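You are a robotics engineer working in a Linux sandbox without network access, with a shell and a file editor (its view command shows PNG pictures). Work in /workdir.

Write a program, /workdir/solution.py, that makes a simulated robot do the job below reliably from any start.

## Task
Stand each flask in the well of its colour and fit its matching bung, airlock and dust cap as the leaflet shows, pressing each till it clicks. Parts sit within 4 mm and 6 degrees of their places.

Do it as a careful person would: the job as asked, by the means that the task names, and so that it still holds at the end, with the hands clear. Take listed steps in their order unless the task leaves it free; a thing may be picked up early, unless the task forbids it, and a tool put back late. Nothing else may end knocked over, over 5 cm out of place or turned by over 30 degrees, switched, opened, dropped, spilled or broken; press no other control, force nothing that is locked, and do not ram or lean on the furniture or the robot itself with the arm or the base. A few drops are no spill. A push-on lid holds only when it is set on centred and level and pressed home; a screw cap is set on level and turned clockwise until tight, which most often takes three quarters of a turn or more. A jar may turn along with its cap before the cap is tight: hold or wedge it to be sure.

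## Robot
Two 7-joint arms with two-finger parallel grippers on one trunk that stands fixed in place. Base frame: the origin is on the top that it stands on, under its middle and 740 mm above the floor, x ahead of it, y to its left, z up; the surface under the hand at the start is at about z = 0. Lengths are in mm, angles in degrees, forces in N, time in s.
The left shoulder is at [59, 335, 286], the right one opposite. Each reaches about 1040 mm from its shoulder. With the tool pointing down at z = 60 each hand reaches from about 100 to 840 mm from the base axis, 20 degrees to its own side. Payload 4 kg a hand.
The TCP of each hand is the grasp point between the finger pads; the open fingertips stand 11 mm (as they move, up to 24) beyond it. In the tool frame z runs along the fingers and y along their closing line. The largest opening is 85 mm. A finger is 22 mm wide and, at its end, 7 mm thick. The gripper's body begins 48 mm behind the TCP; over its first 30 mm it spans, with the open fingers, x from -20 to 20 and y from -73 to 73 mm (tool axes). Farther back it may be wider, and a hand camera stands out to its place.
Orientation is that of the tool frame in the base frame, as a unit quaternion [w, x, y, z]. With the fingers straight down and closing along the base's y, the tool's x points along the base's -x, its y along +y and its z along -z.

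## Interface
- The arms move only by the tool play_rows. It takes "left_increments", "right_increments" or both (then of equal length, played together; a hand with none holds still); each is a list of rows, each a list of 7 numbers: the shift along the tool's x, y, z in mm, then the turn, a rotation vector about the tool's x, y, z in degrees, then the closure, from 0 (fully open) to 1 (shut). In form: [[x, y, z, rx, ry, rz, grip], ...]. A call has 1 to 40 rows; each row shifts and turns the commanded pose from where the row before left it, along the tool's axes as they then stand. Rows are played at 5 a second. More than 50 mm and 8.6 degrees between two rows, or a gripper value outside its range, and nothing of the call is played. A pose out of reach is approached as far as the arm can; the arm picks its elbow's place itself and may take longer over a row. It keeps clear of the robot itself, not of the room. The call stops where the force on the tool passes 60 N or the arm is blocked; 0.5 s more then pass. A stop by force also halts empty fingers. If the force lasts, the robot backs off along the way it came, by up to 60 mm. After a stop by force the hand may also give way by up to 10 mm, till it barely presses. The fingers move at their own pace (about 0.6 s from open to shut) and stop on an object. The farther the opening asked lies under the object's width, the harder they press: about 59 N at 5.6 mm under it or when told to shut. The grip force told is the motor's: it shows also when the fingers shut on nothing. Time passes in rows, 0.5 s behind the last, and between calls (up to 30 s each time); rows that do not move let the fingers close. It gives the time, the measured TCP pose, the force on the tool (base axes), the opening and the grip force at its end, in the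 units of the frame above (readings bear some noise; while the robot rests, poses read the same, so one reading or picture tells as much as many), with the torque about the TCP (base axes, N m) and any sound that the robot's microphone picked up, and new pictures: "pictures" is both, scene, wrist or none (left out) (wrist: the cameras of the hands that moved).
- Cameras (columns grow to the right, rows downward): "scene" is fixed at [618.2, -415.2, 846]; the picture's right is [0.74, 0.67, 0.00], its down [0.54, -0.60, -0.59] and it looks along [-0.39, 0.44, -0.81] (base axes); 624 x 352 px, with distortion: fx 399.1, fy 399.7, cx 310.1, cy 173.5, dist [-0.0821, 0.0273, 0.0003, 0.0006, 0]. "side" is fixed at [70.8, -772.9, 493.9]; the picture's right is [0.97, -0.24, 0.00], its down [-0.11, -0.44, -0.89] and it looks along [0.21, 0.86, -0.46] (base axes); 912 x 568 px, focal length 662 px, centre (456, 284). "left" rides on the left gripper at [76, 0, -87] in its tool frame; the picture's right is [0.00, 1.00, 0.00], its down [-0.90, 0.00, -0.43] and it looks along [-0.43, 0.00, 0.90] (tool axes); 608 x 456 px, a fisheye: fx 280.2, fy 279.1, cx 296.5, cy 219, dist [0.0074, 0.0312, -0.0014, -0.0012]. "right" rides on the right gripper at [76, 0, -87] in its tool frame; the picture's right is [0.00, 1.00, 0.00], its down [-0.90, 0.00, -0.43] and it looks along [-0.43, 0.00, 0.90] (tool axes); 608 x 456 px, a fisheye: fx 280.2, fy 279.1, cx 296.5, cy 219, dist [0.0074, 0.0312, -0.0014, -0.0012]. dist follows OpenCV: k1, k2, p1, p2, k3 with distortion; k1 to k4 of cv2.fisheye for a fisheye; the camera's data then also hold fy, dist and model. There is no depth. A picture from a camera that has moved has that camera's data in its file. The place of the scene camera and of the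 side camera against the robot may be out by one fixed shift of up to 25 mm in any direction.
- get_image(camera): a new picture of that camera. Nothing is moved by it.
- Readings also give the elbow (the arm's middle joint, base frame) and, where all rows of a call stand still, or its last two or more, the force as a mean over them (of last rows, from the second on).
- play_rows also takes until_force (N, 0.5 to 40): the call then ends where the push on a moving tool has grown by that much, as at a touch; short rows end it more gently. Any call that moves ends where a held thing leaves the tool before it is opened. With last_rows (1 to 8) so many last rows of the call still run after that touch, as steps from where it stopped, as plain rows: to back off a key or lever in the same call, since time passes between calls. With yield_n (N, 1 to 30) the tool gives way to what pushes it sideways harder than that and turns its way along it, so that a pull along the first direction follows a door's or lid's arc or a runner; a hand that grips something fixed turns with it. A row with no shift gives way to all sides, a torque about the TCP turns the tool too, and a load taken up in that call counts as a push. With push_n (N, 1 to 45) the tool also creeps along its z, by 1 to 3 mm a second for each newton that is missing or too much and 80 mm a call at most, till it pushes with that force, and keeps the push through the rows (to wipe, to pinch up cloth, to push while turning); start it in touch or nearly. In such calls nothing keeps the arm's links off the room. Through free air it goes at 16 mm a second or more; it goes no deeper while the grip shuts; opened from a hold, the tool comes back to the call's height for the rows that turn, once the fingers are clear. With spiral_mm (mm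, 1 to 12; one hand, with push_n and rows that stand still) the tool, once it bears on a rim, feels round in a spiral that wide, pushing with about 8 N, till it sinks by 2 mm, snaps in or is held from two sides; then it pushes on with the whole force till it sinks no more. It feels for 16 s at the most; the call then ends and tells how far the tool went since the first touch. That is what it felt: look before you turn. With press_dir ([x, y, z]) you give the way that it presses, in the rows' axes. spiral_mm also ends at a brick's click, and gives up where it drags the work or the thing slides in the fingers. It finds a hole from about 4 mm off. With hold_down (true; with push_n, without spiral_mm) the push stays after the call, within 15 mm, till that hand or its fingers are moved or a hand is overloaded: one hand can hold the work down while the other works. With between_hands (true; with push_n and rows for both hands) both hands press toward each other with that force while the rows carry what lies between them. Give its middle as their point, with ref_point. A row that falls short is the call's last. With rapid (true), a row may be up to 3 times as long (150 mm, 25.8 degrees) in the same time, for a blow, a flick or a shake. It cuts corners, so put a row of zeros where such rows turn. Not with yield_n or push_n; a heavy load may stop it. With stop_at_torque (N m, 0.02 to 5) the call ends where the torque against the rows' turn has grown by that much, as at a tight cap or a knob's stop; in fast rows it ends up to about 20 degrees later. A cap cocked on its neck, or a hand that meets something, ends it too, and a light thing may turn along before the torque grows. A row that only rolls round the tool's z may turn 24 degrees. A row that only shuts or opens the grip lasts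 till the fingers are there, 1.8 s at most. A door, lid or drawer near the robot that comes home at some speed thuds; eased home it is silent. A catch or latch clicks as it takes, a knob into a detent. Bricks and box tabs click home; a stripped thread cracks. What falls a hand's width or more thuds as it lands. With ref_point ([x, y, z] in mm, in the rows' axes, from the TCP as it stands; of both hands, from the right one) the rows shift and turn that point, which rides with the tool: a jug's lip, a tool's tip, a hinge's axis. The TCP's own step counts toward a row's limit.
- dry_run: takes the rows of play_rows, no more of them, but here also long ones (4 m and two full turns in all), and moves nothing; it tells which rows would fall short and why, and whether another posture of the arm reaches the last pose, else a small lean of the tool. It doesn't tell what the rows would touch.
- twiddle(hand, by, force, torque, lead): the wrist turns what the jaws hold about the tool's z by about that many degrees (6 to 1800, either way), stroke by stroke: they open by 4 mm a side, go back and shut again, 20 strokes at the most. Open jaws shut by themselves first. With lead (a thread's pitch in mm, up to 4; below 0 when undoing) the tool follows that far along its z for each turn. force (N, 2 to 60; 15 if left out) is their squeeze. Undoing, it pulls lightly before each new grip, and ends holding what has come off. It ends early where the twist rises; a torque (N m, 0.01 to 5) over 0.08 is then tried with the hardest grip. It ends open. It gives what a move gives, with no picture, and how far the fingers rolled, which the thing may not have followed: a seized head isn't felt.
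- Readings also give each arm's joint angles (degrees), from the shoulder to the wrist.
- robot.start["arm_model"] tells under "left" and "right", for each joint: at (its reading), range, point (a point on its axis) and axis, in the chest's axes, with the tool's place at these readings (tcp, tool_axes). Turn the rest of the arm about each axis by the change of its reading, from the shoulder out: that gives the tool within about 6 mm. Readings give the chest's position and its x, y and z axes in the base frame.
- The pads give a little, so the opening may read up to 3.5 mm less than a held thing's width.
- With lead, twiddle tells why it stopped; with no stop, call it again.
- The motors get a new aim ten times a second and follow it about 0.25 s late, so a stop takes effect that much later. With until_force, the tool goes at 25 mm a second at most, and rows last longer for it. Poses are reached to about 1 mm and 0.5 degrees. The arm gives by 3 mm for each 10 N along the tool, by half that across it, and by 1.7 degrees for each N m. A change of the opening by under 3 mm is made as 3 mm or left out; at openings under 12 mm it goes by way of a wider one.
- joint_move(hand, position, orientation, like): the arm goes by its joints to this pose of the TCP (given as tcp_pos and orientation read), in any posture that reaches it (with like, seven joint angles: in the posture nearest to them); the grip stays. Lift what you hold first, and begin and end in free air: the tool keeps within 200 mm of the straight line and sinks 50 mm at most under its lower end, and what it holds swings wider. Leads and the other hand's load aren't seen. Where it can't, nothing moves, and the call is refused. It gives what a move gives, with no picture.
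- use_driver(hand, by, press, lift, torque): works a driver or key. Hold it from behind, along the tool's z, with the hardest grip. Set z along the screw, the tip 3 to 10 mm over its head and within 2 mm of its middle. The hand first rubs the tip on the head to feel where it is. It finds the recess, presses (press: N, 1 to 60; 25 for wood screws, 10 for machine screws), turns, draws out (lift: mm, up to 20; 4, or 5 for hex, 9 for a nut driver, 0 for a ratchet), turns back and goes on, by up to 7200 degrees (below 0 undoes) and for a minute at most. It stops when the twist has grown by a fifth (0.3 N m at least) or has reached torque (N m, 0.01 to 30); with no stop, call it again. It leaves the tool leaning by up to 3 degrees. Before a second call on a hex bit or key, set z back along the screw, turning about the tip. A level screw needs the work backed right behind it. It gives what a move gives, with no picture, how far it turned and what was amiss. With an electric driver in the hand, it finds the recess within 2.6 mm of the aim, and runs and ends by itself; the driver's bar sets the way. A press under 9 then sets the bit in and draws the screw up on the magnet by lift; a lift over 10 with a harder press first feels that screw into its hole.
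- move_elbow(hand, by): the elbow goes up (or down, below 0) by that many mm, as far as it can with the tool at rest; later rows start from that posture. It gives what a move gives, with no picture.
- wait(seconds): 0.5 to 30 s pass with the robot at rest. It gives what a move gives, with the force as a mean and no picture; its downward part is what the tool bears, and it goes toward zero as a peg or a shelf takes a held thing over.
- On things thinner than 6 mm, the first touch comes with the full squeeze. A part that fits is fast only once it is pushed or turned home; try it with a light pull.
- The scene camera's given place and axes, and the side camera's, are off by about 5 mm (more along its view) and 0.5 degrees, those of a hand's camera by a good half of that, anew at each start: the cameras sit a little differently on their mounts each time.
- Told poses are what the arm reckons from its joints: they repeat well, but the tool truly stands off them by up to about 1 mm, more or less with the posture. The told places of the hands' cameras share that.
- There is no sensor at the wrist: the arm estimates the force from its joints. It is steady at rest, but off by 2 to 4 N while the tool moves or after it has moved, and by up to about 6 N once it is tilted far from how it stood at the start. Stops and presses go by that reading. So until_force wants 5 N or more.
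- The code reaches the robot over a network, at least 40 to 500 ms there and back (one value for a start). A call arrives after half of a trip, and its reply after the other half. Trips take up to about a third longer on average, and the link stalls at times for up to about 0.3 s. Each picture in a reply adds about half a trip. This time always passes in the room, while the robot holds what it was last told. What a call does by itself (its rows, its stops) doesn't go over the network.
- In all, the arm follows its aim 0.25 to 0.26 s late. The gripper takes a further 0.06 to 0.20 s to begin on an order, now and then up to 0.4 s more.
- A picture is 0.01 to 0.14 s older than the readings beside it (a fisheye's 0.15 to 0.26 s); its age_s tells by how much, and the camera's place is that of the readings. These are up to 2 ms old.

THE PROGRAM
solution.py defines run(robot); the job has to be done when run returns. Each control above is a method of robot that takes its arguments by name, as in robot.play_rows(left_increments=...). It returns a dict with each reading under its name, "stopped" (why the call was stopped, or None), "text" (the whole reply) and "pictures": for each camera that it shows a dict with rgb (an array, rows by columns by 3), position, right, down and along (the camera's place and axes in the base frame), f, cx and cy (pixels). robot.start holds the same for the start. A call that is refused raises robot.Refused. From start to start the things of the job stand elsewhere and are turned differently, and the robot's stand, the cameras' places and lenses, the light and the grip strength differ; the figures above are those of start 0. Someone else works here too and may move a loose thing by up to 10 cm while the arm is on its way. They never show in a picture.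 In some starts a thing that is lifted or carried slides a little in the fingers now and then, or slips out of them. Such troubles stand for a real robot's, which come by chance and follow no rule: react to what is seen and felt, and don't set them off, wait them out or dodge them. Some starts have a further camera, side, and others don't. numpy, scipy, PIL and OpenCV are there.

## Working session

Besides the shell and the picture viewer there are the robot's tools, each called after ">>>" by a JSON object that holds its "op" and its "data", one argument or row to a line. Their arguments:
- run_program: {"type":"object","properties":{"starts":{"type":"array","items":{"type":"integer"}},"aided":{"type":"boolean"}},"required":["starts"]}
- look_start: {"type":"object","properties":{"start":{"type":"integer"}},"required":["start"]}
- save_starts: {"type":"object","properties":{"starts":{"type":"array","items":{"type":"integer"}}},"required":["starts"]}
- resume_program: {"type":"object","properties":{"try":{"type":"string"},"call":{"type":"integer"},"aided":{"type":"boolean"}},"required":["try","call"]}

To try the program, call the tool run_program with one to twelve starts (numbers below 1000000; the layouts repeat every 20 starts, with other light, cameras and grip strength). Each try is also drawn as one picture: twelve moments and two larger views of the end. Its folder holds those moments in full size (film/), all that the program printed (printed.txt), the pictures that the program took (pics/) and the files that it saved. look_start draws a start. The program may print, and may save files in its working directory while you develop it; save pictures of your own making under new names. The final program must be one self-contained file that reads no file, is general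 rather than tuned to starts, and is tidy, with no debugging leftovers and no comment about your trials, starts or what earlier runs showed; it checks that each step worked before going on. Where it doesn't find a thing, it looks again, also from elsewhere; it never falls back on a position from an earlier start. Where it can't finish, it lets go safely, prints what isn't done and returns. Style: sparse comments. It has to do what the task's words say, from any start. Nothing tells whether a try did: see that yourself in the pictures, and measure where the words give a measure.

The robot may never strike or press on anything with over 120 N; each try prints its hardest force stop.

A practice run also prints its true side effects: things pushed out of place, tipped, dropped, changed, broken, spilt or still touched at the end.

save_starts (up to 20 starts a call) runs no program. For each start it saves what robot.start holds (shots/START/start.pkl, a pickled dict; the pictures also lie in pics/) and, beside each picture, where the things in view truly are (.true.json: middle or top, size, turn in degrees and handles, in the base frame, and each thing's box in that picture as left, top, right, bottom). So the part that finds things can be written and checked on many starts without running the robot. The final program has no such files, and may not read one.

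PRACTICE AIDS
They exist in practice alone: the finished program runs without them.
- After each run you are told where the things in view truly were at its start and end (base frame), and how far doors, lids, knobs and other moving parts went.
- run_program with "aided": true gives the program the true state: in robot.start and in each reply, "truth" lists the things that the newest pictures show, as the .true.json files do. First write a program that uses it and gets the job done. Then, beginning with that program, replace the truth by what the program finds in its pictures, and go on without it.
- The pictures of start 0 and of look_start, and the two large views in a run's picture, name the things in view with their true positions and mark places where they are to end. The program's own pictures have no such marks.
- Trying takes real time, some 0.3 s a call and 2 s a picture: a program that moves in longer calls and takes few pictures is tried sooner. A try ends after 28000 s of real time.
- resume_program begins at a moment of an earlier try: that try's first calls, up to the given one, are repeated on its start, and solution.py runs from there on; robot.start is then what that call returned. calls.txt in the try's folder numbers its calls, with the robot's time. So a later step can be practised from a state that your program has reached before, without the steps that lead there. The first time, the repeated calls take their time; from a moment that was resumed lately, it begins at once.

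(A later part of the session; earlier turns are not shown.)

>>> {"op": "run_program", "data": {
  "starts": [83,85,88,89,91,93,94,97,80,86],
  "aided": true
}}

```text
start 83: the program ran to its end; ended at 1316 s after 629 calls; force stops 0; side effects: none; picture: runs/027_start83/film.png
truly, at the start (base frame, mm): slate flask stand middle [340.0, 10.0, 27.0], turned -90.0 degrees; ginger flask middle [289.0, 315.0, 70.0], turned 134.0 degrees; nettle flask middle [86.0, 248.0, 27.0], turned 87.0 degrees; bramble flask middle [390.0, 199.0, 70.0], turned -112.0 degrees; rubber bung middle [232.0, -58.0, 23.0], turned -76.0 degrees; airlock middle [475.0, -165.0, 15.0], turned -21.0 degrees; dust cap middle [144.0, -102.0, 7.0], turned -127.0 degrees; rubber bung middle [177.0, 1.0, 23.0], turned -170.0 degrees; airlock middle [412.0, -220.0, 24.0], turned -8.0 degrees; dust cap middle [214.0, -274.0, 16.0], turned -117.0 degrees; rubber bung middle [256.0, 156.0, 23.0], turned -71.0 degrees; airlock middle [400.0, -294.0, 24.0], turned 84.0 degrees; dust cap middle [56.0, -193.0, 7.0], turned -179.0 degrees; airlock leaflet middle [635.0, 28.0, 133.0], turned -86.0 degrees; airlock parts board middle [305.0, 10.0, 13.0], turned -90.0 degrees; teal t-shirt middle [308.0, -539.0, 35.0], its own corners (two of the hem, then the upper outer ends) [[333.0, -599.0, 1.0], [286.0, -548.0, 1.0], [319.0, -433.0, 1.0], [348.0, -515.0, 1.0]], the middle of its top edge [330.0, -523.0, 77.0], 17% lying open
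truly, at the end (base frame, mm): slate flask stand middle [340.0, 10.0, 27.0], turned -90.0 degrees; ginger flask middle [340.0, 99.0, 88.0], turned 101.0 degrees; nettle flask middle [341.0, 9.0, 88.0], turned -81.0 degrees; bramble flask middle [340.0, -79.0, 88.0], turned -161.0 degrees; rubber bung middle [340.0, 99.0, 151.0], turned -40.0 degrees; airlock middle [340.0, 99.0, 178.0], turned 175.0 degrees; dust cap middle [340.0, 99.0, 206.0], turned -90.0 degrees; rubber bung middle [341.0, 9.0, 151.0], turned 150.0 degrees; airlock middle [341.0, 9.0, 178.0], turned 45.0 degrees; dust cap middle [341.0, 9.0, 206.0], turned -81.0 degrees; rubber bung middle [340.0, -79.0, 151.0], turned -148.0 degrees; airlock middle [340.0, -79.0, 178.0], turned -87.0 degrees; dust cap middle [340.0, -79.0, 206.0], turned -170.0 degrees
[101] the green flask left the fingers; looking again
[116] no clear way for the left arm; looking again
[134] no clear way for the left arm; looking again
[167] the green flask left the fingers; looking again
[180] no clear way for the left arm; looking again
[627] All parts are fitted.
[627] end real 1717 cpu 210

start 85: the program ran to its end; ended at 1195 s after 585 calls; force stops 0; side effects: none; picture: runs/027_start85/film.png
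truly, at the start (base frame, mm): slate flask stand middle [340.0, 10.0, 27.0], turned -90.0 degrees; ginger flask middle [334.0, 302.0, 70.0], turned 78.0 degrees; nettle flask middle [190.0, 234.0, 70.0], turned 108.0 degrees; bramble flask middle [510.0, 156.0, 53.0], turned 93.0 degrees; rubber bung middle [224.0, -75.0, 23.0], turned -123.0 degrees; airlock middle [497.0, -107.0, 15.0], turned 30.0 degrees; dust cap middle [149.0, -39.0, 7.0], turned -44.0 degrees; rubber bung middle [238.0, 39.0, 23.0], turned -36.0 degrees; airlock middle [243.0, -303.0, 24.0], turned -43.0 degrees; dust cap middle [217.0, -240.0, 16.0], turned -90.0 degrees; rubber bung middle [161.0, 146.0, 14.0], turned 19.0 degrees; airlock middle [209.0, -311.0, 21.0], turned -17.0 degrees; dust cap middle [135.0, -165.0, 7.0], turned 151.0 degrees; airlock leaflet middle [624.0, 114.0, 133.0], turned -98.0 degrees; airlock parts board middle [305.0, 10.0, 13.0], turned -90.0 degrees; teal t-shirt middle [308.0, -539.0, 35.0], its own corners (two of the hem, then the upper outer ends) [[333.0, -599.0, 1.0], [286.0, -548.0, 1.0], [319.0, -433.0, 1.0], [348.0, -515.0, 1.0]], the middle of its top edge [330.0, -523.0, 77.0], 17% lying open
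truly, at the end (base frame, mm): slate flask stand middle [340.0, 10.0, 27.0], turned -90.0 degrees; ginger flask middle [340.0, 97.0, 88.0], turned 74.0 degrees; nettle flask middle [339.0, 9.0, 88.0], turned 102.0 degrees; bramble flask middle [341.0, -78.0, 88.0], turned 123.0 degrees; rubber bung middle [340.0, 97.0, 151.0], turned -99.0 degrees; airlock middle [340.0, 97.0, 178.0], turned -87.0 degrees; dust cap middle [340.0, 97.0, 206.0], turned -120.0 degrees; rubber bung middle [339.0, 9.0, 151.0], turned -65.0 degrees; airlock middle [339.0, 9.0, 178.0], turned -18.0 degrees; dust cap middle [339.0, 9.0, 206.0], turned -43.0 degrees; rubber bung middle [341.0, -78.0, 151.0], turned 164.0 degrees; airlock middle [341.0, -78.0, 178.0], turned 88.0 degrees; dust cap middle [341.0, -78.0, 206.0], turned 171.0 degrees
[292] no clear way for the left arm; looking again
[437] the fingers missed the yellow dust cap; looking again
[585] All parts are fitted.
[585] end real 1543 cpu 114

start 88: the program ran to its end; ended at 1032 s after 539 calls; force stops 0; side effects: none; picture: runs/027_start88/film.png
truly, at the start (base frame, mm): slate flask stand middle [340.0, 10.0, 27.0], turned -90.0 degrees; ginger flask middle [412.0, 303.0, 70.0], turned 34.0 degrees; nettle flask middle [178.0, 298.0, 70.0], turned 64.0 degrees; bramble flask middle [325.0, 199.0, 70.0], turned 83.0 degrees; rubber bung middle [106.0, -55.0, 14.0], turned -61.0 degrees; airlock middle [420.0, -48.0, 24.0], turned -83.0 degrees; dust cap middle [201.0, -215.0, 16.0], turned 114.0 degrees; rubber bung middle [149.0, 15.0, 15.0], turned -87.0 degrees; airlock middle [526.0, -230.0, 15.0], turned 178.0 degrees; dust cap middle [257.0, -304.0, 15.0], turned -158.0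 degrees; rubber bung middle [224.0, 123.0, 23.0], turned -142.0 degrees; airlock middle [412.0, -282.0, 24.0], turned 93.0 degrees; dust cap middle [204.0, -104.0, 16.0], turned -54.0 degrees; airlock leaflet middle [597.0, 123.0, 133.0], turned -91.0 degrees; airlock parts board middle [305.0, 10.0, 13.0], turned -90.0 degrees; teal t-shirt middle [309.0, -539.0, 35.0], its own corners (two of the hem, then the upper outer ends) [[333.0, -599.0, 1.0], [286.0, -548.0, 1.0], [320.0, -433.0, 1.0], [348.0, -514.0, 1.0]], the middle of its top edge [330.0, -523.0, 77.0], 17% lying open
truly, at the end (base frame, mm): slate flask stand middle [340.0, 10.0, 27.0], turned -90.0 degrees; ginger flask middle [341.0, 98.0, 88.0], turned -27.0 degrees; nettle flask middle [341.0, 9.0, 88.0], turned 110.0 degrees; bramble flask middle [341.0, -78.0, 88.0], turned 52.0 degrees; rubber bung middle [341.0, 98.0, 151.0], turned -148.0 degrees; airlock middle [341.0, 98.0, 178.0], turned 79.0 degrees; dust cap middle [341.0, 98.0, 206.0], turned 177.0 degrees; rubber bung middle [341.0, 9.0, 151.0], turned 74.0 degrees; airlock middle [341.0, 9.0, 178.0], turned 149.0 degrees; dust cap middle [341.0, 9.0, 206.0], turned -79.0 degrees; rubber bung middle [341.0, -78.0, 151.0], turned 173.0 degrees; airlock middle [341.0, -78.0, 178.0], turned -35.0 degrees; dust cap middle [341.0, -78.0, 206.0], turned -1.0 degrees
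[68] the yellow flask left the fingers; looking again
[536] All parts are fitted.
[536] end real 1412 cpu 128

start 89: the program ran to its end; ended at 1209 s after 571 calls; force stops 0; side effects: none; picture: runs/027_start89/film.png
truly, at the start (base frame, mm): slate flask stand middle [352.0, 60.0, 27.0], turned -92.0 degrees; ginger flask middle [410.0, 457.0, 27.0], turned 176.0 degrees; nettle flask middle [210.0, 327.0, 70.0], turned 79.0 degrees; bramble flask middle [390.0, 262.0, 70.0], turned 9.0 degrees; rubber bung middle [121.0, -69.0, 14.0], turned -142.0 degrees; airlock middle [431.0, -123.0, 24.0], turned -11.0 degrees; dust cap middle [119.0, 15.0, 7.0], turned -16.0 degrees; rubber bung middle [269.0, 149.0, 23.0], turned 25.0 degrees; airlock middle [417.0, -209.0, 24.0], turned -138.0 degrees; dust cap middle [228.0, -232.0, 16.0], turned -47.0 degrees; rubber bung middle [165.0, 176.0, 16.0], turned 86.0 degrees; airlock middle [242.0, -170.0, 24.0], turned 154.0 degrees; dust cap middle [241.0, -33.0, 16.0], turned -135.0 degrees; airlock leaflet middle [600.0, 51.0, 133.0], turned -84.0 degrees; airlock parts board middle [317.0, 61.0, 13.0], turned -92.0 degrees; teal t-shirt middle [309.0, -489.0, 35.0], its own corners (two of the hem, then the upper outer ends) [[333.0, -549.0, 1.0], [286.0, -498.0, 1.0], [320.0, -383.0, 1.0], [348.0, -464.0, 1.0]], the middle of its top edge [330.0, -473.0, 77.0], 17% lying open
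truly, at the end (base frame, mm): slate flask stand middle [353.0, 60.0, 27.0], turned -92.0 degrees; ginger flask middle [356.0, 149.0, 88.0], turned -158.0 degrees; nettle flask middle [353.0, 61.0, 88.0], turned 60.0 degrees; bramble flask middle [350.0, -26.0, 88.0], turned -11.0 degrees; rubber bung middle [356.0, 149.0, 151.0], turned -69.0 degrees; airlock middle [356.0, 149.0, 178.0], turned -100.0 degrees; dust cap middle [356.0, 149.0, 206.0], turned -74.0 degrees; rubber bung middle [353.0, 61.0, 151.0], turned 15.0 degrees; airlock middle [353.0, 61.0, 178.0], turned -28.0 degrees; dust cap middle [353.0, 61.0, 206.0], turned -47.0 degrees; rubber bung middle [350.0, -26.0, 151.0], turned -152.0 degrees; airlock middle [350.0, -26.0, 178.0], turned -33.0 degrees; dust cap middle [350.0, -26.0, 206.0], turned 177.0 degrees
[456] the fingers missed the red dust cap; looking again
[567] All parts are fitted.
[567] end real 1566 cpu 102

start 91: the program ran to its end; ended at 1101 s after 623 calls; force stops 0; side effects: none; picture: runs/027_start91/film.png
truly, at the start (base frame, mm): slate flask stand middle [340.0, 110.0, 27.0], turned -90.0 degrees; ginger flask middle [340.0, 407.0, 70.0], turned -161.0 degrees; nettle flask middle [231.0, 359.0, 70.0], turned 3.0 degrees; bramble flask middle [321.0, 313.0, 70.0], turned -50.0 degrees; rubber bung middle [68.0, 76.0, 14.0], turned 73.0 degrees; airlock middle [437.0, 230.0, 24.0], turned 0.0 degrees; dust cap middle [207.0, -59.0, 16.0], turned -27.0 degrees; rubber bung middle [243.0, 231.0, 23.0], turned 2.0 degrees; airlock middle [188.0, -154.0, 24.0], turned 142.0 degrees; dust cap middle [285.0, -205.0, 15.0], turned -1.0 degrees; rubber bung middle [177.0, 119.0, 23.0],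 turned 76.0 degrees; airlock middle [361.0, -316.0, 15.0], turned -99.0 degrees; dust cap middle [108.0, 10.0, 7.0], turned 128.0 degrees; airlock leaflet middle [608.0, 57.0, 133.0], turned -87.0 degrees; airlock parts board middle [305.0, 110.0, 13.0], turned -90.0 degrees
truly, at the end (base frame, mm): slate flask stand middle [341.0, 110.0, 27.0], turned -90.0 degrees; ginger flask middle [342.0, 197.0, 88.0], turned -170.0 degrees; nettle flask middle [342.0, 111.0, 88.0], turned -47.0 degrees; bramble flask middle [341.0, 23.0, 88.0], turned -103.0 degrees; rubber bung middle [342.0, 197.0, 151.0], turned 69.0 degrees; airlock middle [342.0, 197.0, 178.0], turned 77.0 degrees; dust cap middle [342.0, 197.0, 206.0], turned -111.0 degrees; rubber bung middle [342.0, 111.0, 151.0], turned -29.0 degrees; airlock middle [342.0, 111.0, 178.0], turned -109.0 degrees; dust cap middle [342.0, 111.0, 206.0], turned -3.0 degrees; rubber bung middle [341.0, 23.0, 151.0], turned 54.0 degrees; airlock middle [341.0, 23.0, 178.0], turned -126.0 degrees; dust cap middle [341.0, 23.0, 206.0], turned 61.0 degrees
[274] the fingers missed the yellow bung; looking again
[622] All parts are fitted.
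[622] end real 1498 cpu 110

start 93: the program ran to its end; ended at 864 s after 488 calls; force stops 0; side effects: none; picture: runs/027_start93/film.png
truly, at the start (base frame, mm): slate flask stand middle [340.0, 10.0, 27.0], turned -90.0 degrees; ginger flask middle [287.0, 312.0, 70.0], turned 45.0 degrees; nettle flask middle [93.0, 144.0, 27.0], turned -94.0 degrees; bramble flask middle [392.0, 226.0, 70.0], turned 119.0 degrees; rubber bung middle [114.0, -106.0, 14.0], turned -130.0 degrees; airlock middle [430.0, -77.0, 24.0], turned 117.0 degrees; dust cap middle [169.0, -172.0, 14.0], turned 19.0 degrees; rubber bung middle [412.0, 300.0, 23.0], turned 177.0 degrees; airlock middle [247.0, -368.0, 15.0], turned 70.0 degrees; dust cap middle [217.0, -240.0, 16.0], turned -90.0 degrees; rubber bung middle [208.0, 39.0, 23.0], turned 12.0 degrees; airlock middle [423.0, -282.0, 24.0], turned -109.0 degrees; dust cap middle [235.0, -34.0, 16.0], turned 50.0 degrees; airlock leaflet middle [623.0, 82.0, 133.0], turned -90.0 degrees; airlock parts board middle [305.0, 10.0, 13.0], turned -90.0 degrees; teal t-shirt middle [309.0, -539.0, 35.0], its own corners (two of the hem, then the upper outer ends) [[333.0, -599.0, 1.0], [286.0, -548.0, 1.0], [320.0, -433.0, 1.0], [348.0, -514.0, 1.0]], the middle of its top edge [330.0, -523.0, 77.0], 17% lying open
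truly, at the end (base frame, mm): slate flask stand middle [340.0, 10.0, 27.0], turned -90.0 degrees; ginger flask middle [339.0, 97.0, 88.0], turned 31.0 degrees; nettle flask middle [341.0, 9.0, 88.0], turned 97.0 degrees; bramble flask middle [341.0, -79.0, 88.0], turned 75.0 degrees; rubber bung middle [339.0, 97.0, 151.0], turned -79.0 degrees; airlock middle [339.0, 97.0, 178.0], turned 71.0 degrees; dust cap middle [339.0, 97.0, 206.0], turned 34.0 degrees; rubber bung middle [341.0, 9.0, 151.0], turned 147.0 degrees; airlock middle [341.0, 9.0, 178.0], turned -57.0 degrees; dust cap middle [341.0, 9.0, 206.0], turned -63.0 degrees; rubber bung middle [341.0, -79.0, 151.0], turned 1.0 degrees; airlock middle [341.0, -79.0, 178.0], turned 131.0 degrees; dust cap middle [341.0, -79.0, 206.0], turned 32.0 degrees
[487] All parts are fitted.
[487] end real 1214 cpu 80

start 94: the program ran to its end; ended at 1264 s after 589 calls; force stops 0; side effects: none; picture: runs/027_start94/film.png
truly, at the start (base frame, mm): slate flask stand middle [297.0, -34.0, 27.0], turned -90.0 degrees; ginger flask middle [264.0, 368.0, 27.0], turned 8.0 degrees; nettle flask middle [45.0, 136.0, 27.0], turned 86.0 degrees; bramble flask middle [349.0, 163.0, 70.0], turned -113.0 degrees; rubber bung middle [81.0, -107.0, 14.0], turned 135.0 degrees; airlock middle [365.0, -232.0, 24.0], turned -29.0 degrees; dust cap middle [205.0, -164.0, 16.0], turned -177.0 degrees; rubber bung middle [204.0, 100.0, 23.0], turned -146.0 degrees; airlock middle [204.0, -265.0, 24.0], turned 170.0 degrees; dust cap middle [233.0, -343.0, 16.0], turned -6.0 degrees; rubber bung middle [216.0, 6.0, 23.0], turned 56.0 degrees; airlock middle [376.0, -320.0, 24.0], turned -23.0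 degrees; dust cap middle [31.0, -201.0, 7.0], turned 126.0 degrees; airlock leaflet middle [520.0, -122.0, 133.0], turned -93.0 degrees; teal t-shirt middle [258.0, -589.0, 35.0], its own corners (two of the hem, then the upper outer ends) [[283.0, -649.0, 1.0], [236.0, -598.0, 1.0], [269.0, -483.0, 1.0], [298.0, -565.0, 1.0]], the middle of its top edge [280.0, -573.0, 77.0], 17% lying open; airlock parts board middle [262.0, -34.0, 13.0], turned -90.0 degrees
truly, at the end (base frame, mm): slate flask stand middle [297.0, -34.0, 27.0], turned -90.0 degrees; ginger flask middle [299.0, 55.0, 88.0], turned -97.0 degrees; nettle flask middle [297.0, -34.0, 88.0], turned -66.0 degrees; bramble flask middle [297.0, -122.0, 88.0], turned -97.0 degrees; rubber bung middle [299.0, 55.0, 151.0], turned -164.0 degrees; airlock middle [299.0, 55.0, 178.0], turned -109.0 degrees; dust cap middle [299.0, 55.0, 206.0], turned -146.0 degrees; rubber bung middle [297.0, -34.0, 151.0], turned -167.0 degrees; airlock middle [297.0, -34.0, 178.0], turned 93.0 degrees; dust cap middle [297.0, -34.0, 206.0], turned 44.0 degrees; rubber bung middle [297.0, -122.0, 151.0], turned 29.0 degrees; airlock middle [297.0, -122.0, 178.0], turned -54.0 degrees; dust cap middle [297.0, -122.0, 206.0], turned 165.0 degrees
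[40] no clear way for the right arm; looking again
[589] All parts are fitted.
[589] end real 1631 cpu 146

start 97: the program ran to its end; ended at 1022 s after 548 calls; force stops 0; side effects: none; picture: runs/027_start97/film.png
truly, at the start (base frame, mm): slate flask stand middle [350.0, 13.0, 27.0], turned -89.0 degrees; ginger flask middle [214.0, 183.0, 70.0], turned 13.0 degrees; nettle flask middle [211.0, 276.0, 70.0], turned -133.0 degrees; bramble flask middle [422.0, 213.0, 70.0], turned 30.0 degrees; rubber bung middle [206.0, -45.0, 23.0], turned 103.0 degrees; airlock middle [392.0, -144.0, 24.0], turned 74.0 degrees; dust cap middle [116.0, -173.0, 7.0], turned -121.0 degrees; rubber bung middle [234.0, 112.0, 23.0], turned -89.0 degrees; airlock middle [384.0, -371.0, 15.0], turned 94.0 degrees; dust cap middle [179.0, -227.0, 13.0], turned 107.0 degrees; rubber bung middle [398.0, 349.0, 15.0], turned -2.0 degrees; airlock middle [280.0, -328.0, 15.0], turned 174.0 degrees; dust cap middle [107.0, -68.0, 7.0], turned -138.0 degrees; airlock leaflet middle [616.0, -58.0, 133.0], turned -90.0 degrees; airlock parts board middle [315.0, 13.0, 13.0], turned -89.0 degrees; teal t-shirt middle [308.0, -539.0, 35.0], its own corners (two of the hem, then the upper outer ends) [[333.0, -599.0, 1.0], [286.0, -548.0, 1.0], [319.0, -433.0, 1.0], [348.0, -515.0, 1.0]], the middle of its top edge [330.0, -523.0, 77.0], 17% lying open
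truly, at the end (base frame, mm): slate flask stand middle [351.0, 13.0, 27.0], turned -90.0 degrees; ginger flask middle [349.0, 102.0, 88.0], turned -14.0 degrees; nettle flask middle [351.0, 13.0, 88.0], turned 179.0 degrees; bramble flask middle [351.0, -75.0, 88.0], turned -27.0 degrees; rubber bung middle [349.0, 102.0, 151.0], turned 49.0 degrees; airlock middle [349.0, 102.0, 178.0], turned 72.0 degrees; dust cap middle [349.0, 102.0, 206.0], turned -83.0 degrees; rubber bung middle [351.0, 13.0, 151.0], turned -128.0 degrees; airlock middle [351.0, 13.0, 178.0], turned 95.0 degrees; dust cap middle [351.0, 13.0, 206.0], turned 138.0 degrees; rubber bung middle [351.0, -75.0, 151.0], turned 164.0 degrees; airlock middle [351.0, -75.0, 178.0], turned -30.0 degrees; dust cap middle [351.0, -75.0, 206.0], turned -102.0 degrees
[547] All parts are fitted.
[547] end real 1400 cpu 116

start 80: the program ran to its end; ended at 1151 s after 549 calls; force stops 0; side effects: none; picture: runs/027_start80/film.png
truly, at the start (base frame, mm): slate flask stand middle [367.0, 50.0, 27.0], turned 88.0 degrees; ginger flask middle [424.0, 335.0, 70.0], turned 53.0 degrees; nettle flask middle [260.0, 230.0, 70.0], turned 38.0 degrees; bramble flask middle [408.0, 249.0, 70.0], turned 92.0 degrees; rubber bung middle [158.0, -13.0, 14.0], turned 66.0 degrees; airlock middle [428.0, -125.0, 24.0], turned -29.0 degrees; dust cap middle [257.0, 39.0, 16.0], turned -126.0 degrees; rubber bung middle [210.0, 306.0, 23.0], turned 120.0 degrees; airlock middle [296.0, -354.0, 15.0], turned -90.0 degrees; dust cap middle [245.0, -206.0, 16.0], turned -176.0 degrees; rubber bung middle [190.0, -188.0, 23.0], turned 119.0 degrees; airlock middle [363.0, -269.0,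 15.0], turned 172.0 degrees; dust cap middle [81.0, -33.0, 7.0], turned 98.0 degrees; airlock leaflet middle [617.0, 62.0, 133.0], turned -85.0 degrees; airlock parts board middle [305.0, 60.0, 13.0], turned -90.0 degrees
truly, at the end (base frame, mm): slate flask stand middle [367.0, 50.0, 27.0], turned 88.0 degrees; ginger flask middle [364.0, -37.0, 88.0], turned -49.0 degrees; nettle flask middle [369.0, 51.0, 88.0], turned 7.0 degrees; bramble flask middle [372.0, 138.0, 88.0], turned 62.0 degrees; rubber bung middle [364.0, -37.0, 151.0], turned -14.0 degrees; airlock middle [364.0, -37.0, 178.0], turned -99.0 degrees; dust cap middle [364.0, -37.0, 206.0], turned -159.0 degrees; rubber bung middle [369.0, 51.0, 151.0], turned 61.0 degrees; airlock middle [369.0, 51.0, 178.0], turned -83.0 degrees; dust cap middle [369.0, 51.0, 206.0], turned -135.0 degrees; rubber bung middle [372.0, 138.0, 151.0], turned 172.0 degrees; airlock middle [372.0, 138.0, 178.0], turned 55.0 degrees; dust cap middle [372.0, 138.0, 206.0], turned 156.0 degrees
[449] the yellow dust cap is not where it was; looking again
[549] All parts are fitted.
[549] end real 1535 cpu 123

start 86: the program ran to its end; ended at 1236 s after 655 calls; force stops 0; side effects: none; picture: runs/027_start86/film.png
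truly, at the start (base frame, mm): slate flask stand middle [340.0, 10.0, 27.0], turned -90.0 degrees; ginger flask middle [231.0, 314.0, 70.0], turned 56.0 degrees; nettle flask middle [390.0, 306.0, 70.0], turned -54.0 degrees; bramble flask middle [337.0, 208.0, 70.0], turned 170.0 degrees; rubber bung middle [73.0, -210.0, 14.0], turned -156.0 degrees; airlock middle [484.0, -18.0, 15.0], turned -27.0 degrees; dust cap middle [127.0, -83.0, 7.0], turned 18.0 degrees; rubber bung middle [240.0, 185.0, 23.0], turned -54.0 degrees; airlock middle [418.0, -295.0, 24.0], turned 95.0 degrees; dust cap middle [240.0, -270.0, 16.0], turned -123.0 degrees; rubber bung middle [158.0, 59.0, 14.0], turned 31.0 degrees; airlock middle [330.0, -317.0, 15.0], turned 158.0 degrees; dust cap middle [258.0, -69.0, 16.0], turned 178.0 degrees; airlock leaflet middle [615.0, 46.0, 133.0], turned -94.0 degrees; airlock parts board middle [305.0, 10.0, 13.0], turned -90.0 degrees; teal t-shirt middle [308.0, -539.0, 35.0], its own corners (two of the hem, then the upper outer ends) [[333.0, -599.0, 1.0], [286.0, -548.0, 1.0], [319.0, -433.0, 1.0], [348.0, -515.0, 1.0]], the middle of its top edge [330.0, -523.0, 77.0], 17% lying open
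truly, at the end (base frame, mm): slate flask stand middle [340.0, 10.0, 27.0], turned -90.0 degrees; ginger flask middle [340.0, 97.0, 88.0], turned -83.0 degrees; nettle flask middle [340.0, 11.0, 88.0], turned -129.0 degrees; bramble flask middle [341.0, -77.0, 88.0], turned 156.0 degrees; rubber bung middle [340.0, 97.0, 151.0], turned -130.0 degrees; airlock middle [340.0, 97.0, 178.0], turned 80.0 degrees; dust cap middle [340.0, 97.0, 206.0], turned -23.0 degrees; rubber bung middle [340.0, 11.0, 151.0], turned -90.0 degrees; airlock middle [340.0, 11.0, 178.0], turned -88.0 degrees; dust cap middle [340.0, 11.0, 206.0], turned -121.0 degrees; rubber bung middle [341.0, -77.0, 151.0], turned -30.0 degrees; airlock middle [341.0, -77.0, 178.0], turned 6.0 degrees; dust cap middle [341.0, -77.0, 206.0], turned 179.0 degrees
[496] the fingers missed the yellow dust cap; looking again
[654] All parts are fitted.
[654] end real 1672 cpu 106
```

```bash
cd /workdir && grep -v "seed\|>>>     " runs/027_start83/dbg.txt | awk -F'[][ ]' '$2>=85 && $2<=215' | cut -c1-230; echo ======; grep -v "seed\|>>>     " runs/027_start88/dbg.txt | awk -F'[][ ]' '$2>=55 && $2<=100' | cut -c1-230
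```

```text
[87 207s] >>> denies yellow flask 0.6
[87 207s] >>> denies [0.53 0.41]
[95 240s] inspect green flask #31 [ 85.6 248.6  27.3] t92 err [-0.4  0.6  0.3] t92
[95 240s]   pick right w58 slant -90 tilt 30 open 74 cost 14.6
[98 265s] >>> denies green flask 0.74
[98 265s]   refined [ 85.8 248.2  26.9] t92 err [-0.2  0.2 -0.1] t92 [ 0.2 -0.5 -0.4]
[101 273s]    ! play_rows None stopped in row 5 (right hand): the held thing left the tool; the commanded pose is now the measured one
[101 273s] >>> the green flask left the fingers; looking again
[112 298s]    route 3 1.9s [-23.   6.  -2. 127. -10.  76. -14.] [-130.    5.   75.  132.    8.   74.   22.]
[116 310s] stock 12 cpu 67
[116 310s]    route None 6.6s [-130.    4.   74.  132.    9.   74.   21.] [-10.  18. -30. 133.  -2.  59. -20.]
[116 310s] >>> no clear way for the left arm; looking again
[117 322s]    route 3 1.0s [-147.   -7.   48.  124.   12.   90.   11.] [-49.   9. -30. 125.  -6.  75. -19.]
[127 341s] stock 12 cpu 79
[133 352s] inspect green flask #43 [ 95.  255.5  27.3] t92 err [0.  0.5 0.3] t92
[133 352s]   pick left w32 slant -30 tilt 62 open 42 cost 32.4
[134 362s]    route None 7.0s [ -1.  13.  -1. 138. -11.  59. -11.] [-159.   80.   75.  130.  -27.   76. -104.]
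[134 362s] >>> no clear way for the left arm; looking again
[144 383s] stock 12 cpu 98
[150 392s] inspect green flask #50 [ 95.  255.5  27.2] t92 err [0.  0.5 0.2] t92
[150 392s]   pick left w32 slant -30 tilt 63 open 48 cost 39.6
[151 403s]    route 7 3.3s [ 45.  19. -16. 129.   5.  63.  -5.] [-165.   81.   75.  128.  -27.   80.  -88.]
[159 428s] >>> denies green flask 0.77
[159 428s]   refined [ 94.8 255.5  27. ] t92 err [-0.2  0.5 -0. ] t92 [-0.2  0.  -0.3]
[162 436s]    route 5 1.7s [-164.   80.   76.  128.  -27.   79.  -88.] [ -14.   47.  -75.   95.   17.   65. -104.]
[167 450s]    ! joint_move thud stopped (left hand): the held thing left the tool; the commanded pose is now the measured one
[167 450s] >>> the green flask left the fingers; looking again
[174 463s]    route 5 3.4s [-42.   4.   0. 130.  -9.  76. -13.] [-154.   11.   75.  129.    5.   74.   28.]
[180 480s] stock 12 cpu 118
[180 480s]    route None 6.6s [-154.   11.   75.  129.    5.   74.   28.] [-32.  29. -30. 114.  37.  69.  20.]
[180 480s] >>> no clear way for the left arm; looking again
[181 491s]    route 3 3.2s [-142.   -7.   72.  122.   13.   90.    9.] [-38.   2. -15. 116.  12.  63.  77.]
[192 523s] stock 12 cpu 132
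[199 541s] inspect green flask #62 [291.8 535.3  27.3] t92 err [0.8 0.3 0.3] t92
[199 541s]   pick left w58 slant 60 tilt 35 open 68 cost 14.9
[202 548s] >>> denies green flask 0.63
[202 548s] >>> denies [0.55 0.41]
[202 548s]   refined [291.8 535.1  27.4] t92 err [0.8 0.1 0.4] t92 [-0.  -0.2  0.1]
[207 561s]    refused joint_move was refused: it found no way there; nothing moved [ 37.  20. -15. 110. -70. -19.  25.] [ 525. -102.  316.]
[215 578s] >>>   grasp scores [0.55, 0.51]
[215 578s]   held #64 w57.1 f54.5 [339.1  10.7 163. ] t1 err [0.1 0.7 1. ] t1 change [ 0.1 -0.3 -0.6] 0.5 deg 
[215 578s] >>>   aim [ 0.7 -0.3  0. ]
======
[61 157s] inspect yellow flask #22 [411.6 302.5  70.4] t0 err [-0.4 -0.5  0.4] t0
[61 157s]   pick left w32 slant 0 tilt 0 open 48 cost 9.1
[64 163s] >>> denies yellow flask 0.23
[64 163s] >>> denies [0.49 0.35]
[64 163s]   refined [411.8 302.5  70.6] t0 err [-0.2 -0.5  0.6] t0 [ 0.2 -0.   0.2]
[68 171s]    ! play_rows None stopped in row 5 (left hand): the held thing left the tool; the commanded pose is now the measured one
[68 171s] >>> the yellow flask left the fingers; looking again
[78 191s] stock 12 cpu 27
[82 200s] inspect green flask #29 [177.5 297.8  69.9] t0 err [-0.5 -0.2 -0.1] t0
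[82 200s]   pick left w58 slant -45 tilt 45 open 74 cost 11.8
[86 208s] >>> denies green flask 0.53
[86 208s] >>> denies [0.54 0.36]
[86 208s]   refined [177.2 297.6  70.1] t0 err [-0.8 -0.4  0.1] t0 [-0.3 -0.2  0.2]
[94 223s] >>>   grasp scores [0.44, 0.41]
[94 223s]   held #31 w56.8 f21.8 [341.1   9.5 163.3] t1 err [ 0.1 -0.5  0.3] t0 change [-0.1  0.8 -0.9] 0.5 deg 
[94 223s] >>>   aim [-0.2 -0.6  0. ]
[100 229s] >>>   grasp scores [0.44, 0.4]
[100 229s]   held #33 w56.8 f22.0 [339.2   8.7 116. ] t0 err [ 0.2 -0.3  1. ] t0 change [-0.1  0.1  0.3] 0.5 deg 
[100 229s] >>>   aim [-0.  -0.9  0. ]
```

```bash
cd /workdir && for p in "85 428 460" "89 447 480" "91 264 298" "86 487 520" "80 440 470"; do set -- $p; echo "== $1"; grep -v "seed\|>>>     " runs/027_start$1/dbg.txt | awk -F'[][ ]' -v a=$2 -v b=$3 '$2>=a && $2<=b' | cut -c1-200; done
```

```text
== 85
[431 909s] inspect yellow dust cap #107 [148.6 -39.5   7.2] t0 err [-0.4 -0.5  0.2] t0
[431 909s]   pick left w37 slant 0 tilt 0 open 53 cost 10.5
[434 916s] >>> denies yellow dust cap 0.91
[434 916s]   refined [148.6 -39.6   7.4] t0 err [-0.4 -0.6  0.4] t0 [-0.  -0.1  0.2]
[437 924s] >>> the fingers missed the yellow dust cap; looking again
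[450 951s] stock 12 cpu 97
[459 972s] inspect green dust cap #114 [ 216.6 -240.6   16.5] t0 err [-0.4 -0.6  0.5] t0
[459 972s]   pick left w37 slant 0 tilt 0 open 53 cost 9.9
== 89
[450 968s] inspect red dust cap #105 [241.8 -32.2  15.7] t0 err [-0.2  0.8 -0.3] t0
[450 968s]   pick left w37 slant 0 tilt 0 open 53 cost 11.9
[453 976s] >>> denies red dust cap 0.91
[453 976s]   refined [242.  -32.   15.5] t0 err [-0.   1.  -0.5] t0 [ 0.2  0.3 -0.2]
[456 984s] >>> the fingers missed the red dust cap; looking again
[472 1023s]     posture off [ 66.  -3.   0. 122.   5.  53. 151.] [ 54.  -3. -11. 121.   5.  53. 152.]
[473 1023s] stock 12 cpu 93
== 91
[268 469s] inspect yellow bung #67 [68.6 75.6 13.8] t0 err [ 0.6 -0.4 -0.2] t0
[268 469s]   pick right w31 slant 0 tilt 0 open 47 cost 10.6
[271 475s] >>> denies yellow bung 0.89
[271 475s]   refined [68.8 75.4 13.9] t0 err [ 0.8 -0.6 -0.1] t0 [ 0.2 -0.1  0.1]
[274 481s] >>> the fingers missed the yellow bung; looking again
[290 520s] stock 12 cpu 54
[298 542s] inspect yellow bung #75 [133.3  76.2  13. ] t0 err [ 0.3  0.2 -1. ] t0
[298 542s]   pick left w31 slant -15 tilt 15 open 47 cost 11.9
== 86
[490 898s] inspect yellow dust cap #121 [127.5 -83.2   6.9] t0 err [ 0.5 -0.2 -0.1] t0
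[490 898s]   pick left w37 slant 0 tilt 0 open 53 cost 10.7
[493 905s] >>> denies yellow dust cap 0.87
[493 905s]   refined [127.2 -83.2   6.8] t0 err [ 0.2 -0.2 -0.2] t0 [-0.4 -0.  -0.1]
[496 912s] >>> the fingers missed the yellow dust cap; looking again
[507 935s]    route 3 1.1s [ 64.  43. -44.  80.  25.  99. -10.] [ 76.  13. -75. 130.  36.  74.  29.]
[511 946s] stock 12 cpu 81
[511 946s]    route 3 3.7s [ 76.  14. -75. 130.  36.  74.  28.] [-20. -25.   0.  70.   0. 100.  28.]
== 80
[440 920s] >>> denies red dust cap 0.7
[449 947s] >>> the yellow dust cap is not where it was; looking again
[459 968s] stock 12 cpu 109
[465 986s] inspect green dust cap #115 [ 244.9 -205.6   16.4] t0 err [-0.1  0.4  0.4] t0
[465 986s]   pick left w37 slant -15 tilt 15 open 53 cost 12.3
[468 995s] >>> denies green dust cap 0.88
[468 995s]   refined [ 244.8 -205.4   16.7] t0 err [-0.2  0.6  0.7] t0 [-0.1  0.2  0.4]
```

```bash
cd /workdir && ls runs/027_start83 runs/027_start83/film; sed -n '96,103p;158,170p' runs/027_start83/calls.txt | cut -c1-330; grep -h "inspect yellow dust cap" runs/027_start85/dbg.txt runs/027_start86/dbg.txt runs/027_start80/dbg.txt; grep -h "inspect red dust" runs/027_start89/dbg.txt; python3 dev/stats.py 027
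```

```text
runs/027_start83:
calls.txt
dbg.txt
film
film.png
log00.pkl
log01.pkl
log02.pkl
log03.pkl
pics
printed.txt
solution.py

runs/027_start83/film:
00_0s.png
01_48s.png
02_106s.png
03_150s.png
04_226s.png
05_322s.png
06_448s.png
07_617s.png
08_849s.png
09_994s.png
10_1165s.png
11_1316s.png
96 259.4 s play_rows
97 265.0 s joint_move
98 265.2 s get_image
99 269.2 s play_rows
100 271.1 s play_rows
101 272.9 s play_rows
102 274.3 s play_rows
103 276.0 s joint_move
158 428.1 s joint_move
159 428.2 s get_image
160 432.4 s play_rows
161 434.4 s play_rows
162 436.1 s play_rows
163 440.6 s joint_move
164 443.4 s joint_move
165 445.9 s joint_move
166 448.2 s joint_move
167 450.4 s joint_move
168 452.1 s play_rows
169 456.1 s joint_move
170 456.2 s get_image
[431 909s] inspect yellow dust cap #107 [148.6 -39.5   7.2] t0 err [-0.4 -0.5  0.2] t0
[539 1104s] inspect yellow dust cap #133 [121.2  50.3   7.4] t0 err [ 0.2 -0.7  0.4] t0
[490 898s] inspect yellow dust cap #121 [127.5 -83.2   6.9] t0 err [ 0.5 -0.2 -0.1] t0
[607 1137s] inspect yellow dust cap #149 [127.6 -12.6   7.4] t0 err [ 0.6 -0.6  0.4] t0
[508 1074s] inspect yellow dust cap #125 [257.3  39.6  16.4] t0 err [0.3 0.6 0.4] t0
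[450 968s] inspect red dust cap #105 [241.8 -32.2  15.7] t0 err [-0.2  0.8 -0.3] t0
[525 1128s] inspect red dust cap #122 [ 222.  -100.9   16.5] t0 err [-0.  -0.9  0.5] t0
027_start80 bung [199 432s]     lower True to [-0.5 -0.1  3.6] F [-0.2  0.6  0.9]
027_start80 airlock [350 735s]   set down green airlock [224. 159.  24.] [1. 0. 0.]
027_start83 flask [101 273s]    ! play_rows None stopped in row 5 (right hand): the held thing left the tool; the commanded pose is now the measured one
027_start83 flask [167 450s]    ! joint_move thud stopped (left hand): the held thing left the tool; the commanded pose is now the measured one
027_start83 flask [224 589s]     lower True to [-0.4 -0.4 15.1] F [ 0.9  1.  -2.2]
027_start83 flask [230 595s]     lower True to [ 0.  -0.7 14.8] F [-0.3  1.7 -2.8]
027_start83 flask [236 601s]     lower True to [ 1.6 -0.3 17.3] F [ 0.6  0.4 -1.9]
027_start83 airlock [453 1004s]   set down green airlock [225. 211.  24.] [1. 0. 0.]
027_start85 bung [157 364s]     lower True to [0.3 0.4 3.8] F [ 0.2 -0.6 -0.1]
027_start85 airlock [372 787s]   set down yellow airlock [222. 210.  24.] [1. 0. 0.]
027_start86 flask [119 275s]     lower True to [ 0.   0.4 15.8] F [-1.3  0.   0.4]
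027_start86 flask [127 284s]     lower True to [-0.5  0.2 15.4] F [-1.6  0.4 -2.2]
027_start86 flask [135 293s]     lower True to [ 3.2  0.1 16.9] F [-2.   0.1 -3.3]
027_start86 bung [172 364s]   held #50 w29.7 f23.6 [339.5 -73.8 173.6] t7 err [-0.5  0.2 -0.4] t1 change [1.  0.7 0. ] 7.2 deg flask at [-1.5  0.4]
027_start86 bung [177 372s]     lower True to [ 1.2 -0.5 10.9] F [-2.6 -0.6  1.7]
027_start86 bung [180 373s]   held #52 w30.1 f25.1 [339.1 -75.2 179.7] t11 err [-1.9  0.8  6.7] t8 change [ 5.6 -0.2 -4.9] 10.6 deg flask at [-1.5  0.4]
027_start86 bung [183 378s]     lower True to [-0.3  0.2 18.1] F [-1.6  0.   2.6]
027_start86 bung [186 379s]   held #54 w30.1 f25.3 [340.2 -75.4 168.6] t0 err [-2.8  1.6  2.6] t19 change [-1.9  0.1  3.5] 0.0 deg flask at [-1.5  0.4]
027_start86 bung [189 384s]     lower True to [ 2.9  0.1 15.8] F [-0.6  0.   2.8]
027_start86 bung [192 385s]   held #56 w30.1 f25.5 [343.6 -77.6 169.3] t0 err [-2.4  1.4  0.3] t19 change [-2.   0.2  1.8] 0.2 deg flask at [-1.5  0.4]
027_start86 bung [195 391s]     lower True to [-2.8  0.1 10.8] F [-0.9  1.9  1. ]
027_start86 bung [198 392s]   held #58 w30.1 f25.3 [337.6 -77.4 170.4] t0 err [-1.4  1.6 -0.6] t18 change [-0.5  0.   0.9] 0.2 deg flask at [-0.5  0.4]
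027_start86 bung [203 400s]     lower True to [ 2.5  2.6 12.5] F [-1.6 -0.9  1.3]
027_start86 bung [206 401s]   held #60 w30.1 f25.5 [342.3 -74.3 171.9] t0 err [-1.7  1.7 -1.1] t18 change [ 0.2  0.1 -0.1] 0.2 deg flask at [-0.5  0.4]
027_start86 bung [211 409s]     lower True to [-1.3 -1.6 10.8] F [-1.5  1.2  1.7]
027_start86 bung [214 410s]   held #62 w30.1 f25.8 [338.9 -78.2 171.3] t1 err [-2.1  1.8 -0.7] t19 change [-0.6 -0.1 -0.3] 0.2 deg flask at [-0.5  0.4]
027_start86 bung [219 418s]     lower True to [-1.1  1.7 10.9] F [-1.8 -0.7  2.1]
027_start86 bung [222 419s]   held #64 w30.1 f25.3 [338.9 -75.3 171.2] t0 err [-2.1  1.7 -0.8] t18 change [ 0.4 -0.1  0.1] 0.2 deg flask at [-0.5  0.4]
027_start86 bung [225 424s]     lower True to [ 1.4 -2.1 11.9] F [-1.6 -0.5  1.9]
027_start86 bung [228 426s]   held #66 w30.1 f25.8 [341.  -78.8 171.2] t0 err [-2.   2.2 -0.8] t18 change [-0.2  0.3 -0. ] 0.2 deg flask at [-0.5  0.4]
027_start86 bung [231 431s]     lower True to [ 5.4  0.  13.1] F [-1.8  0.3  1.2]
027_start86 bung [234 432s]   held #68 w30.1 f25.2 [345.2 -77.  171.1] t0 err [-1.8  2.  -0.9] t18 change [ 0.1 -0.  -0.4] 0.1 deg flask at [-0.5  0.4]
027_start86 bung [239 440s]     lower True to [-4.5  1.3  5.2] F [ 0.1 -0.1  1.2]
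027_start86 bung [256 461s]     press False peak 51 at [-4.2  0.8  0.5] w 30.1 42.6
027_start86 dust cap [579 1086s]     lower True to [0.  0.3 4.6] F [-0.5  0.7  1.3]
027_start86 dust cap [586 1094s]     lower True to [ 0.2 -0.9  4. ] F [-0.1  0.2  0.2]
027_start88 flask [68 171s]    ! play_rows None stopped in row 5 (left hand): the held thing left the tool; the commanded pose is now the measured one
027_start88 bung [224 452s]   set down green bung [204.  10.  24.] [1. 0. 0.]
027_start89 dust cap [419 911s]     lower True to [0.3 0.5 5.3] F [0.1 0.4 1.5]
027_start89 dust cap [422 912s]   held #100 w37.1 f32.9 [357.1 145.8 225. ] t17 err [ 0.1 -0.2  1. ] t14 change [ 1.1 -0.1 -1.6] 17.1 deg flask at [-0.5  1.7]
027_start91 flask [117 255s]     lower True to [-0.8  0.3 15.6] F [-3.5  2.  -3.6]
027_start91 flask [124 261s]     lower True to [-0.3  0.9 15.7] F [-1.1  3.8 -3.2]
027_start91 flask [131 267s]     lower True to [ 2.2 -0.1 18.7] F [-0.6  2.4 -2.4]
027_start91 bung [226 399s]     press False peak 51 at [ 1.2  2.  -3.3] w 30.5 42.3
027_start91 bung [331 597s]     press False peak 33 at [ 0.8 -0.1 -4.2] w 30.5 42.2
027_start94 flask [142 362s]   set down green flask [261. 206.  54.] [0. 0. 1.]
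027_start94 airlock [403 894s]   set down green airlock [181. 166.  24.] [1. 0. 0.]
027_start94 airlock [407 900s]   held #100 w59.9 f26.0 [173.9 165.2  98.8] t90 err [-0.1 -0.8  3.8] t90 change [0. 0. 0.] 0.0 deg flask at [-0.2  1. ]
027_start97 airlock [275 517s]   held #69 w29.6 f24.5 [347.9  10.7 252.9] t2 err [-0.1 -0.3 -0.1] t2 change [-0.5  0.4  4.3] 1.9 deg flask at [0.6 0.6]
027_start97 airlock [356 684s]   set down yellow airlock [233. 215.  24.] [1. 0. 0.]
flask     inspect sd [0.6 0.5 0.4 0. ] score>= 0.39 held mean [0.2 0.2 0.5 0.1] sd [0.6 0.7 0.6 0.7] touch [-1.   0.8 18.7] press []
bung      inspect sd [0.7 0.5 0.6 0.2] score>= 0.56 held mean [-0.4  0.1  0.  -2.1] sd [0.9 0.9 1.2 5.9] touch [-1.1  1.6 18.1] press [12.  32.  51.  -5.  -0.1 11.5]
airlock   inspect sd [0.6 0.6 0.3 0.6] score>= 0.5 held mean [ 0.1  0.  -0.  -0.1] sd [0.6 0.8 0.8 1.1] touch [-0.7  1.5  3.3] press [19.  30.  38.  -2.6 -0.1  0.9]
dust cap  inspect sd [0.5 0.6 0.3 0.9] score>= 0.55 held mean [ 0.1 -0.1  0.3  0. ] sd [0.7 0.9 0.7 0.8] touch [1.3 2.6 5.3] press [11.  20.  29.   0.2  1.2  2.4]
```

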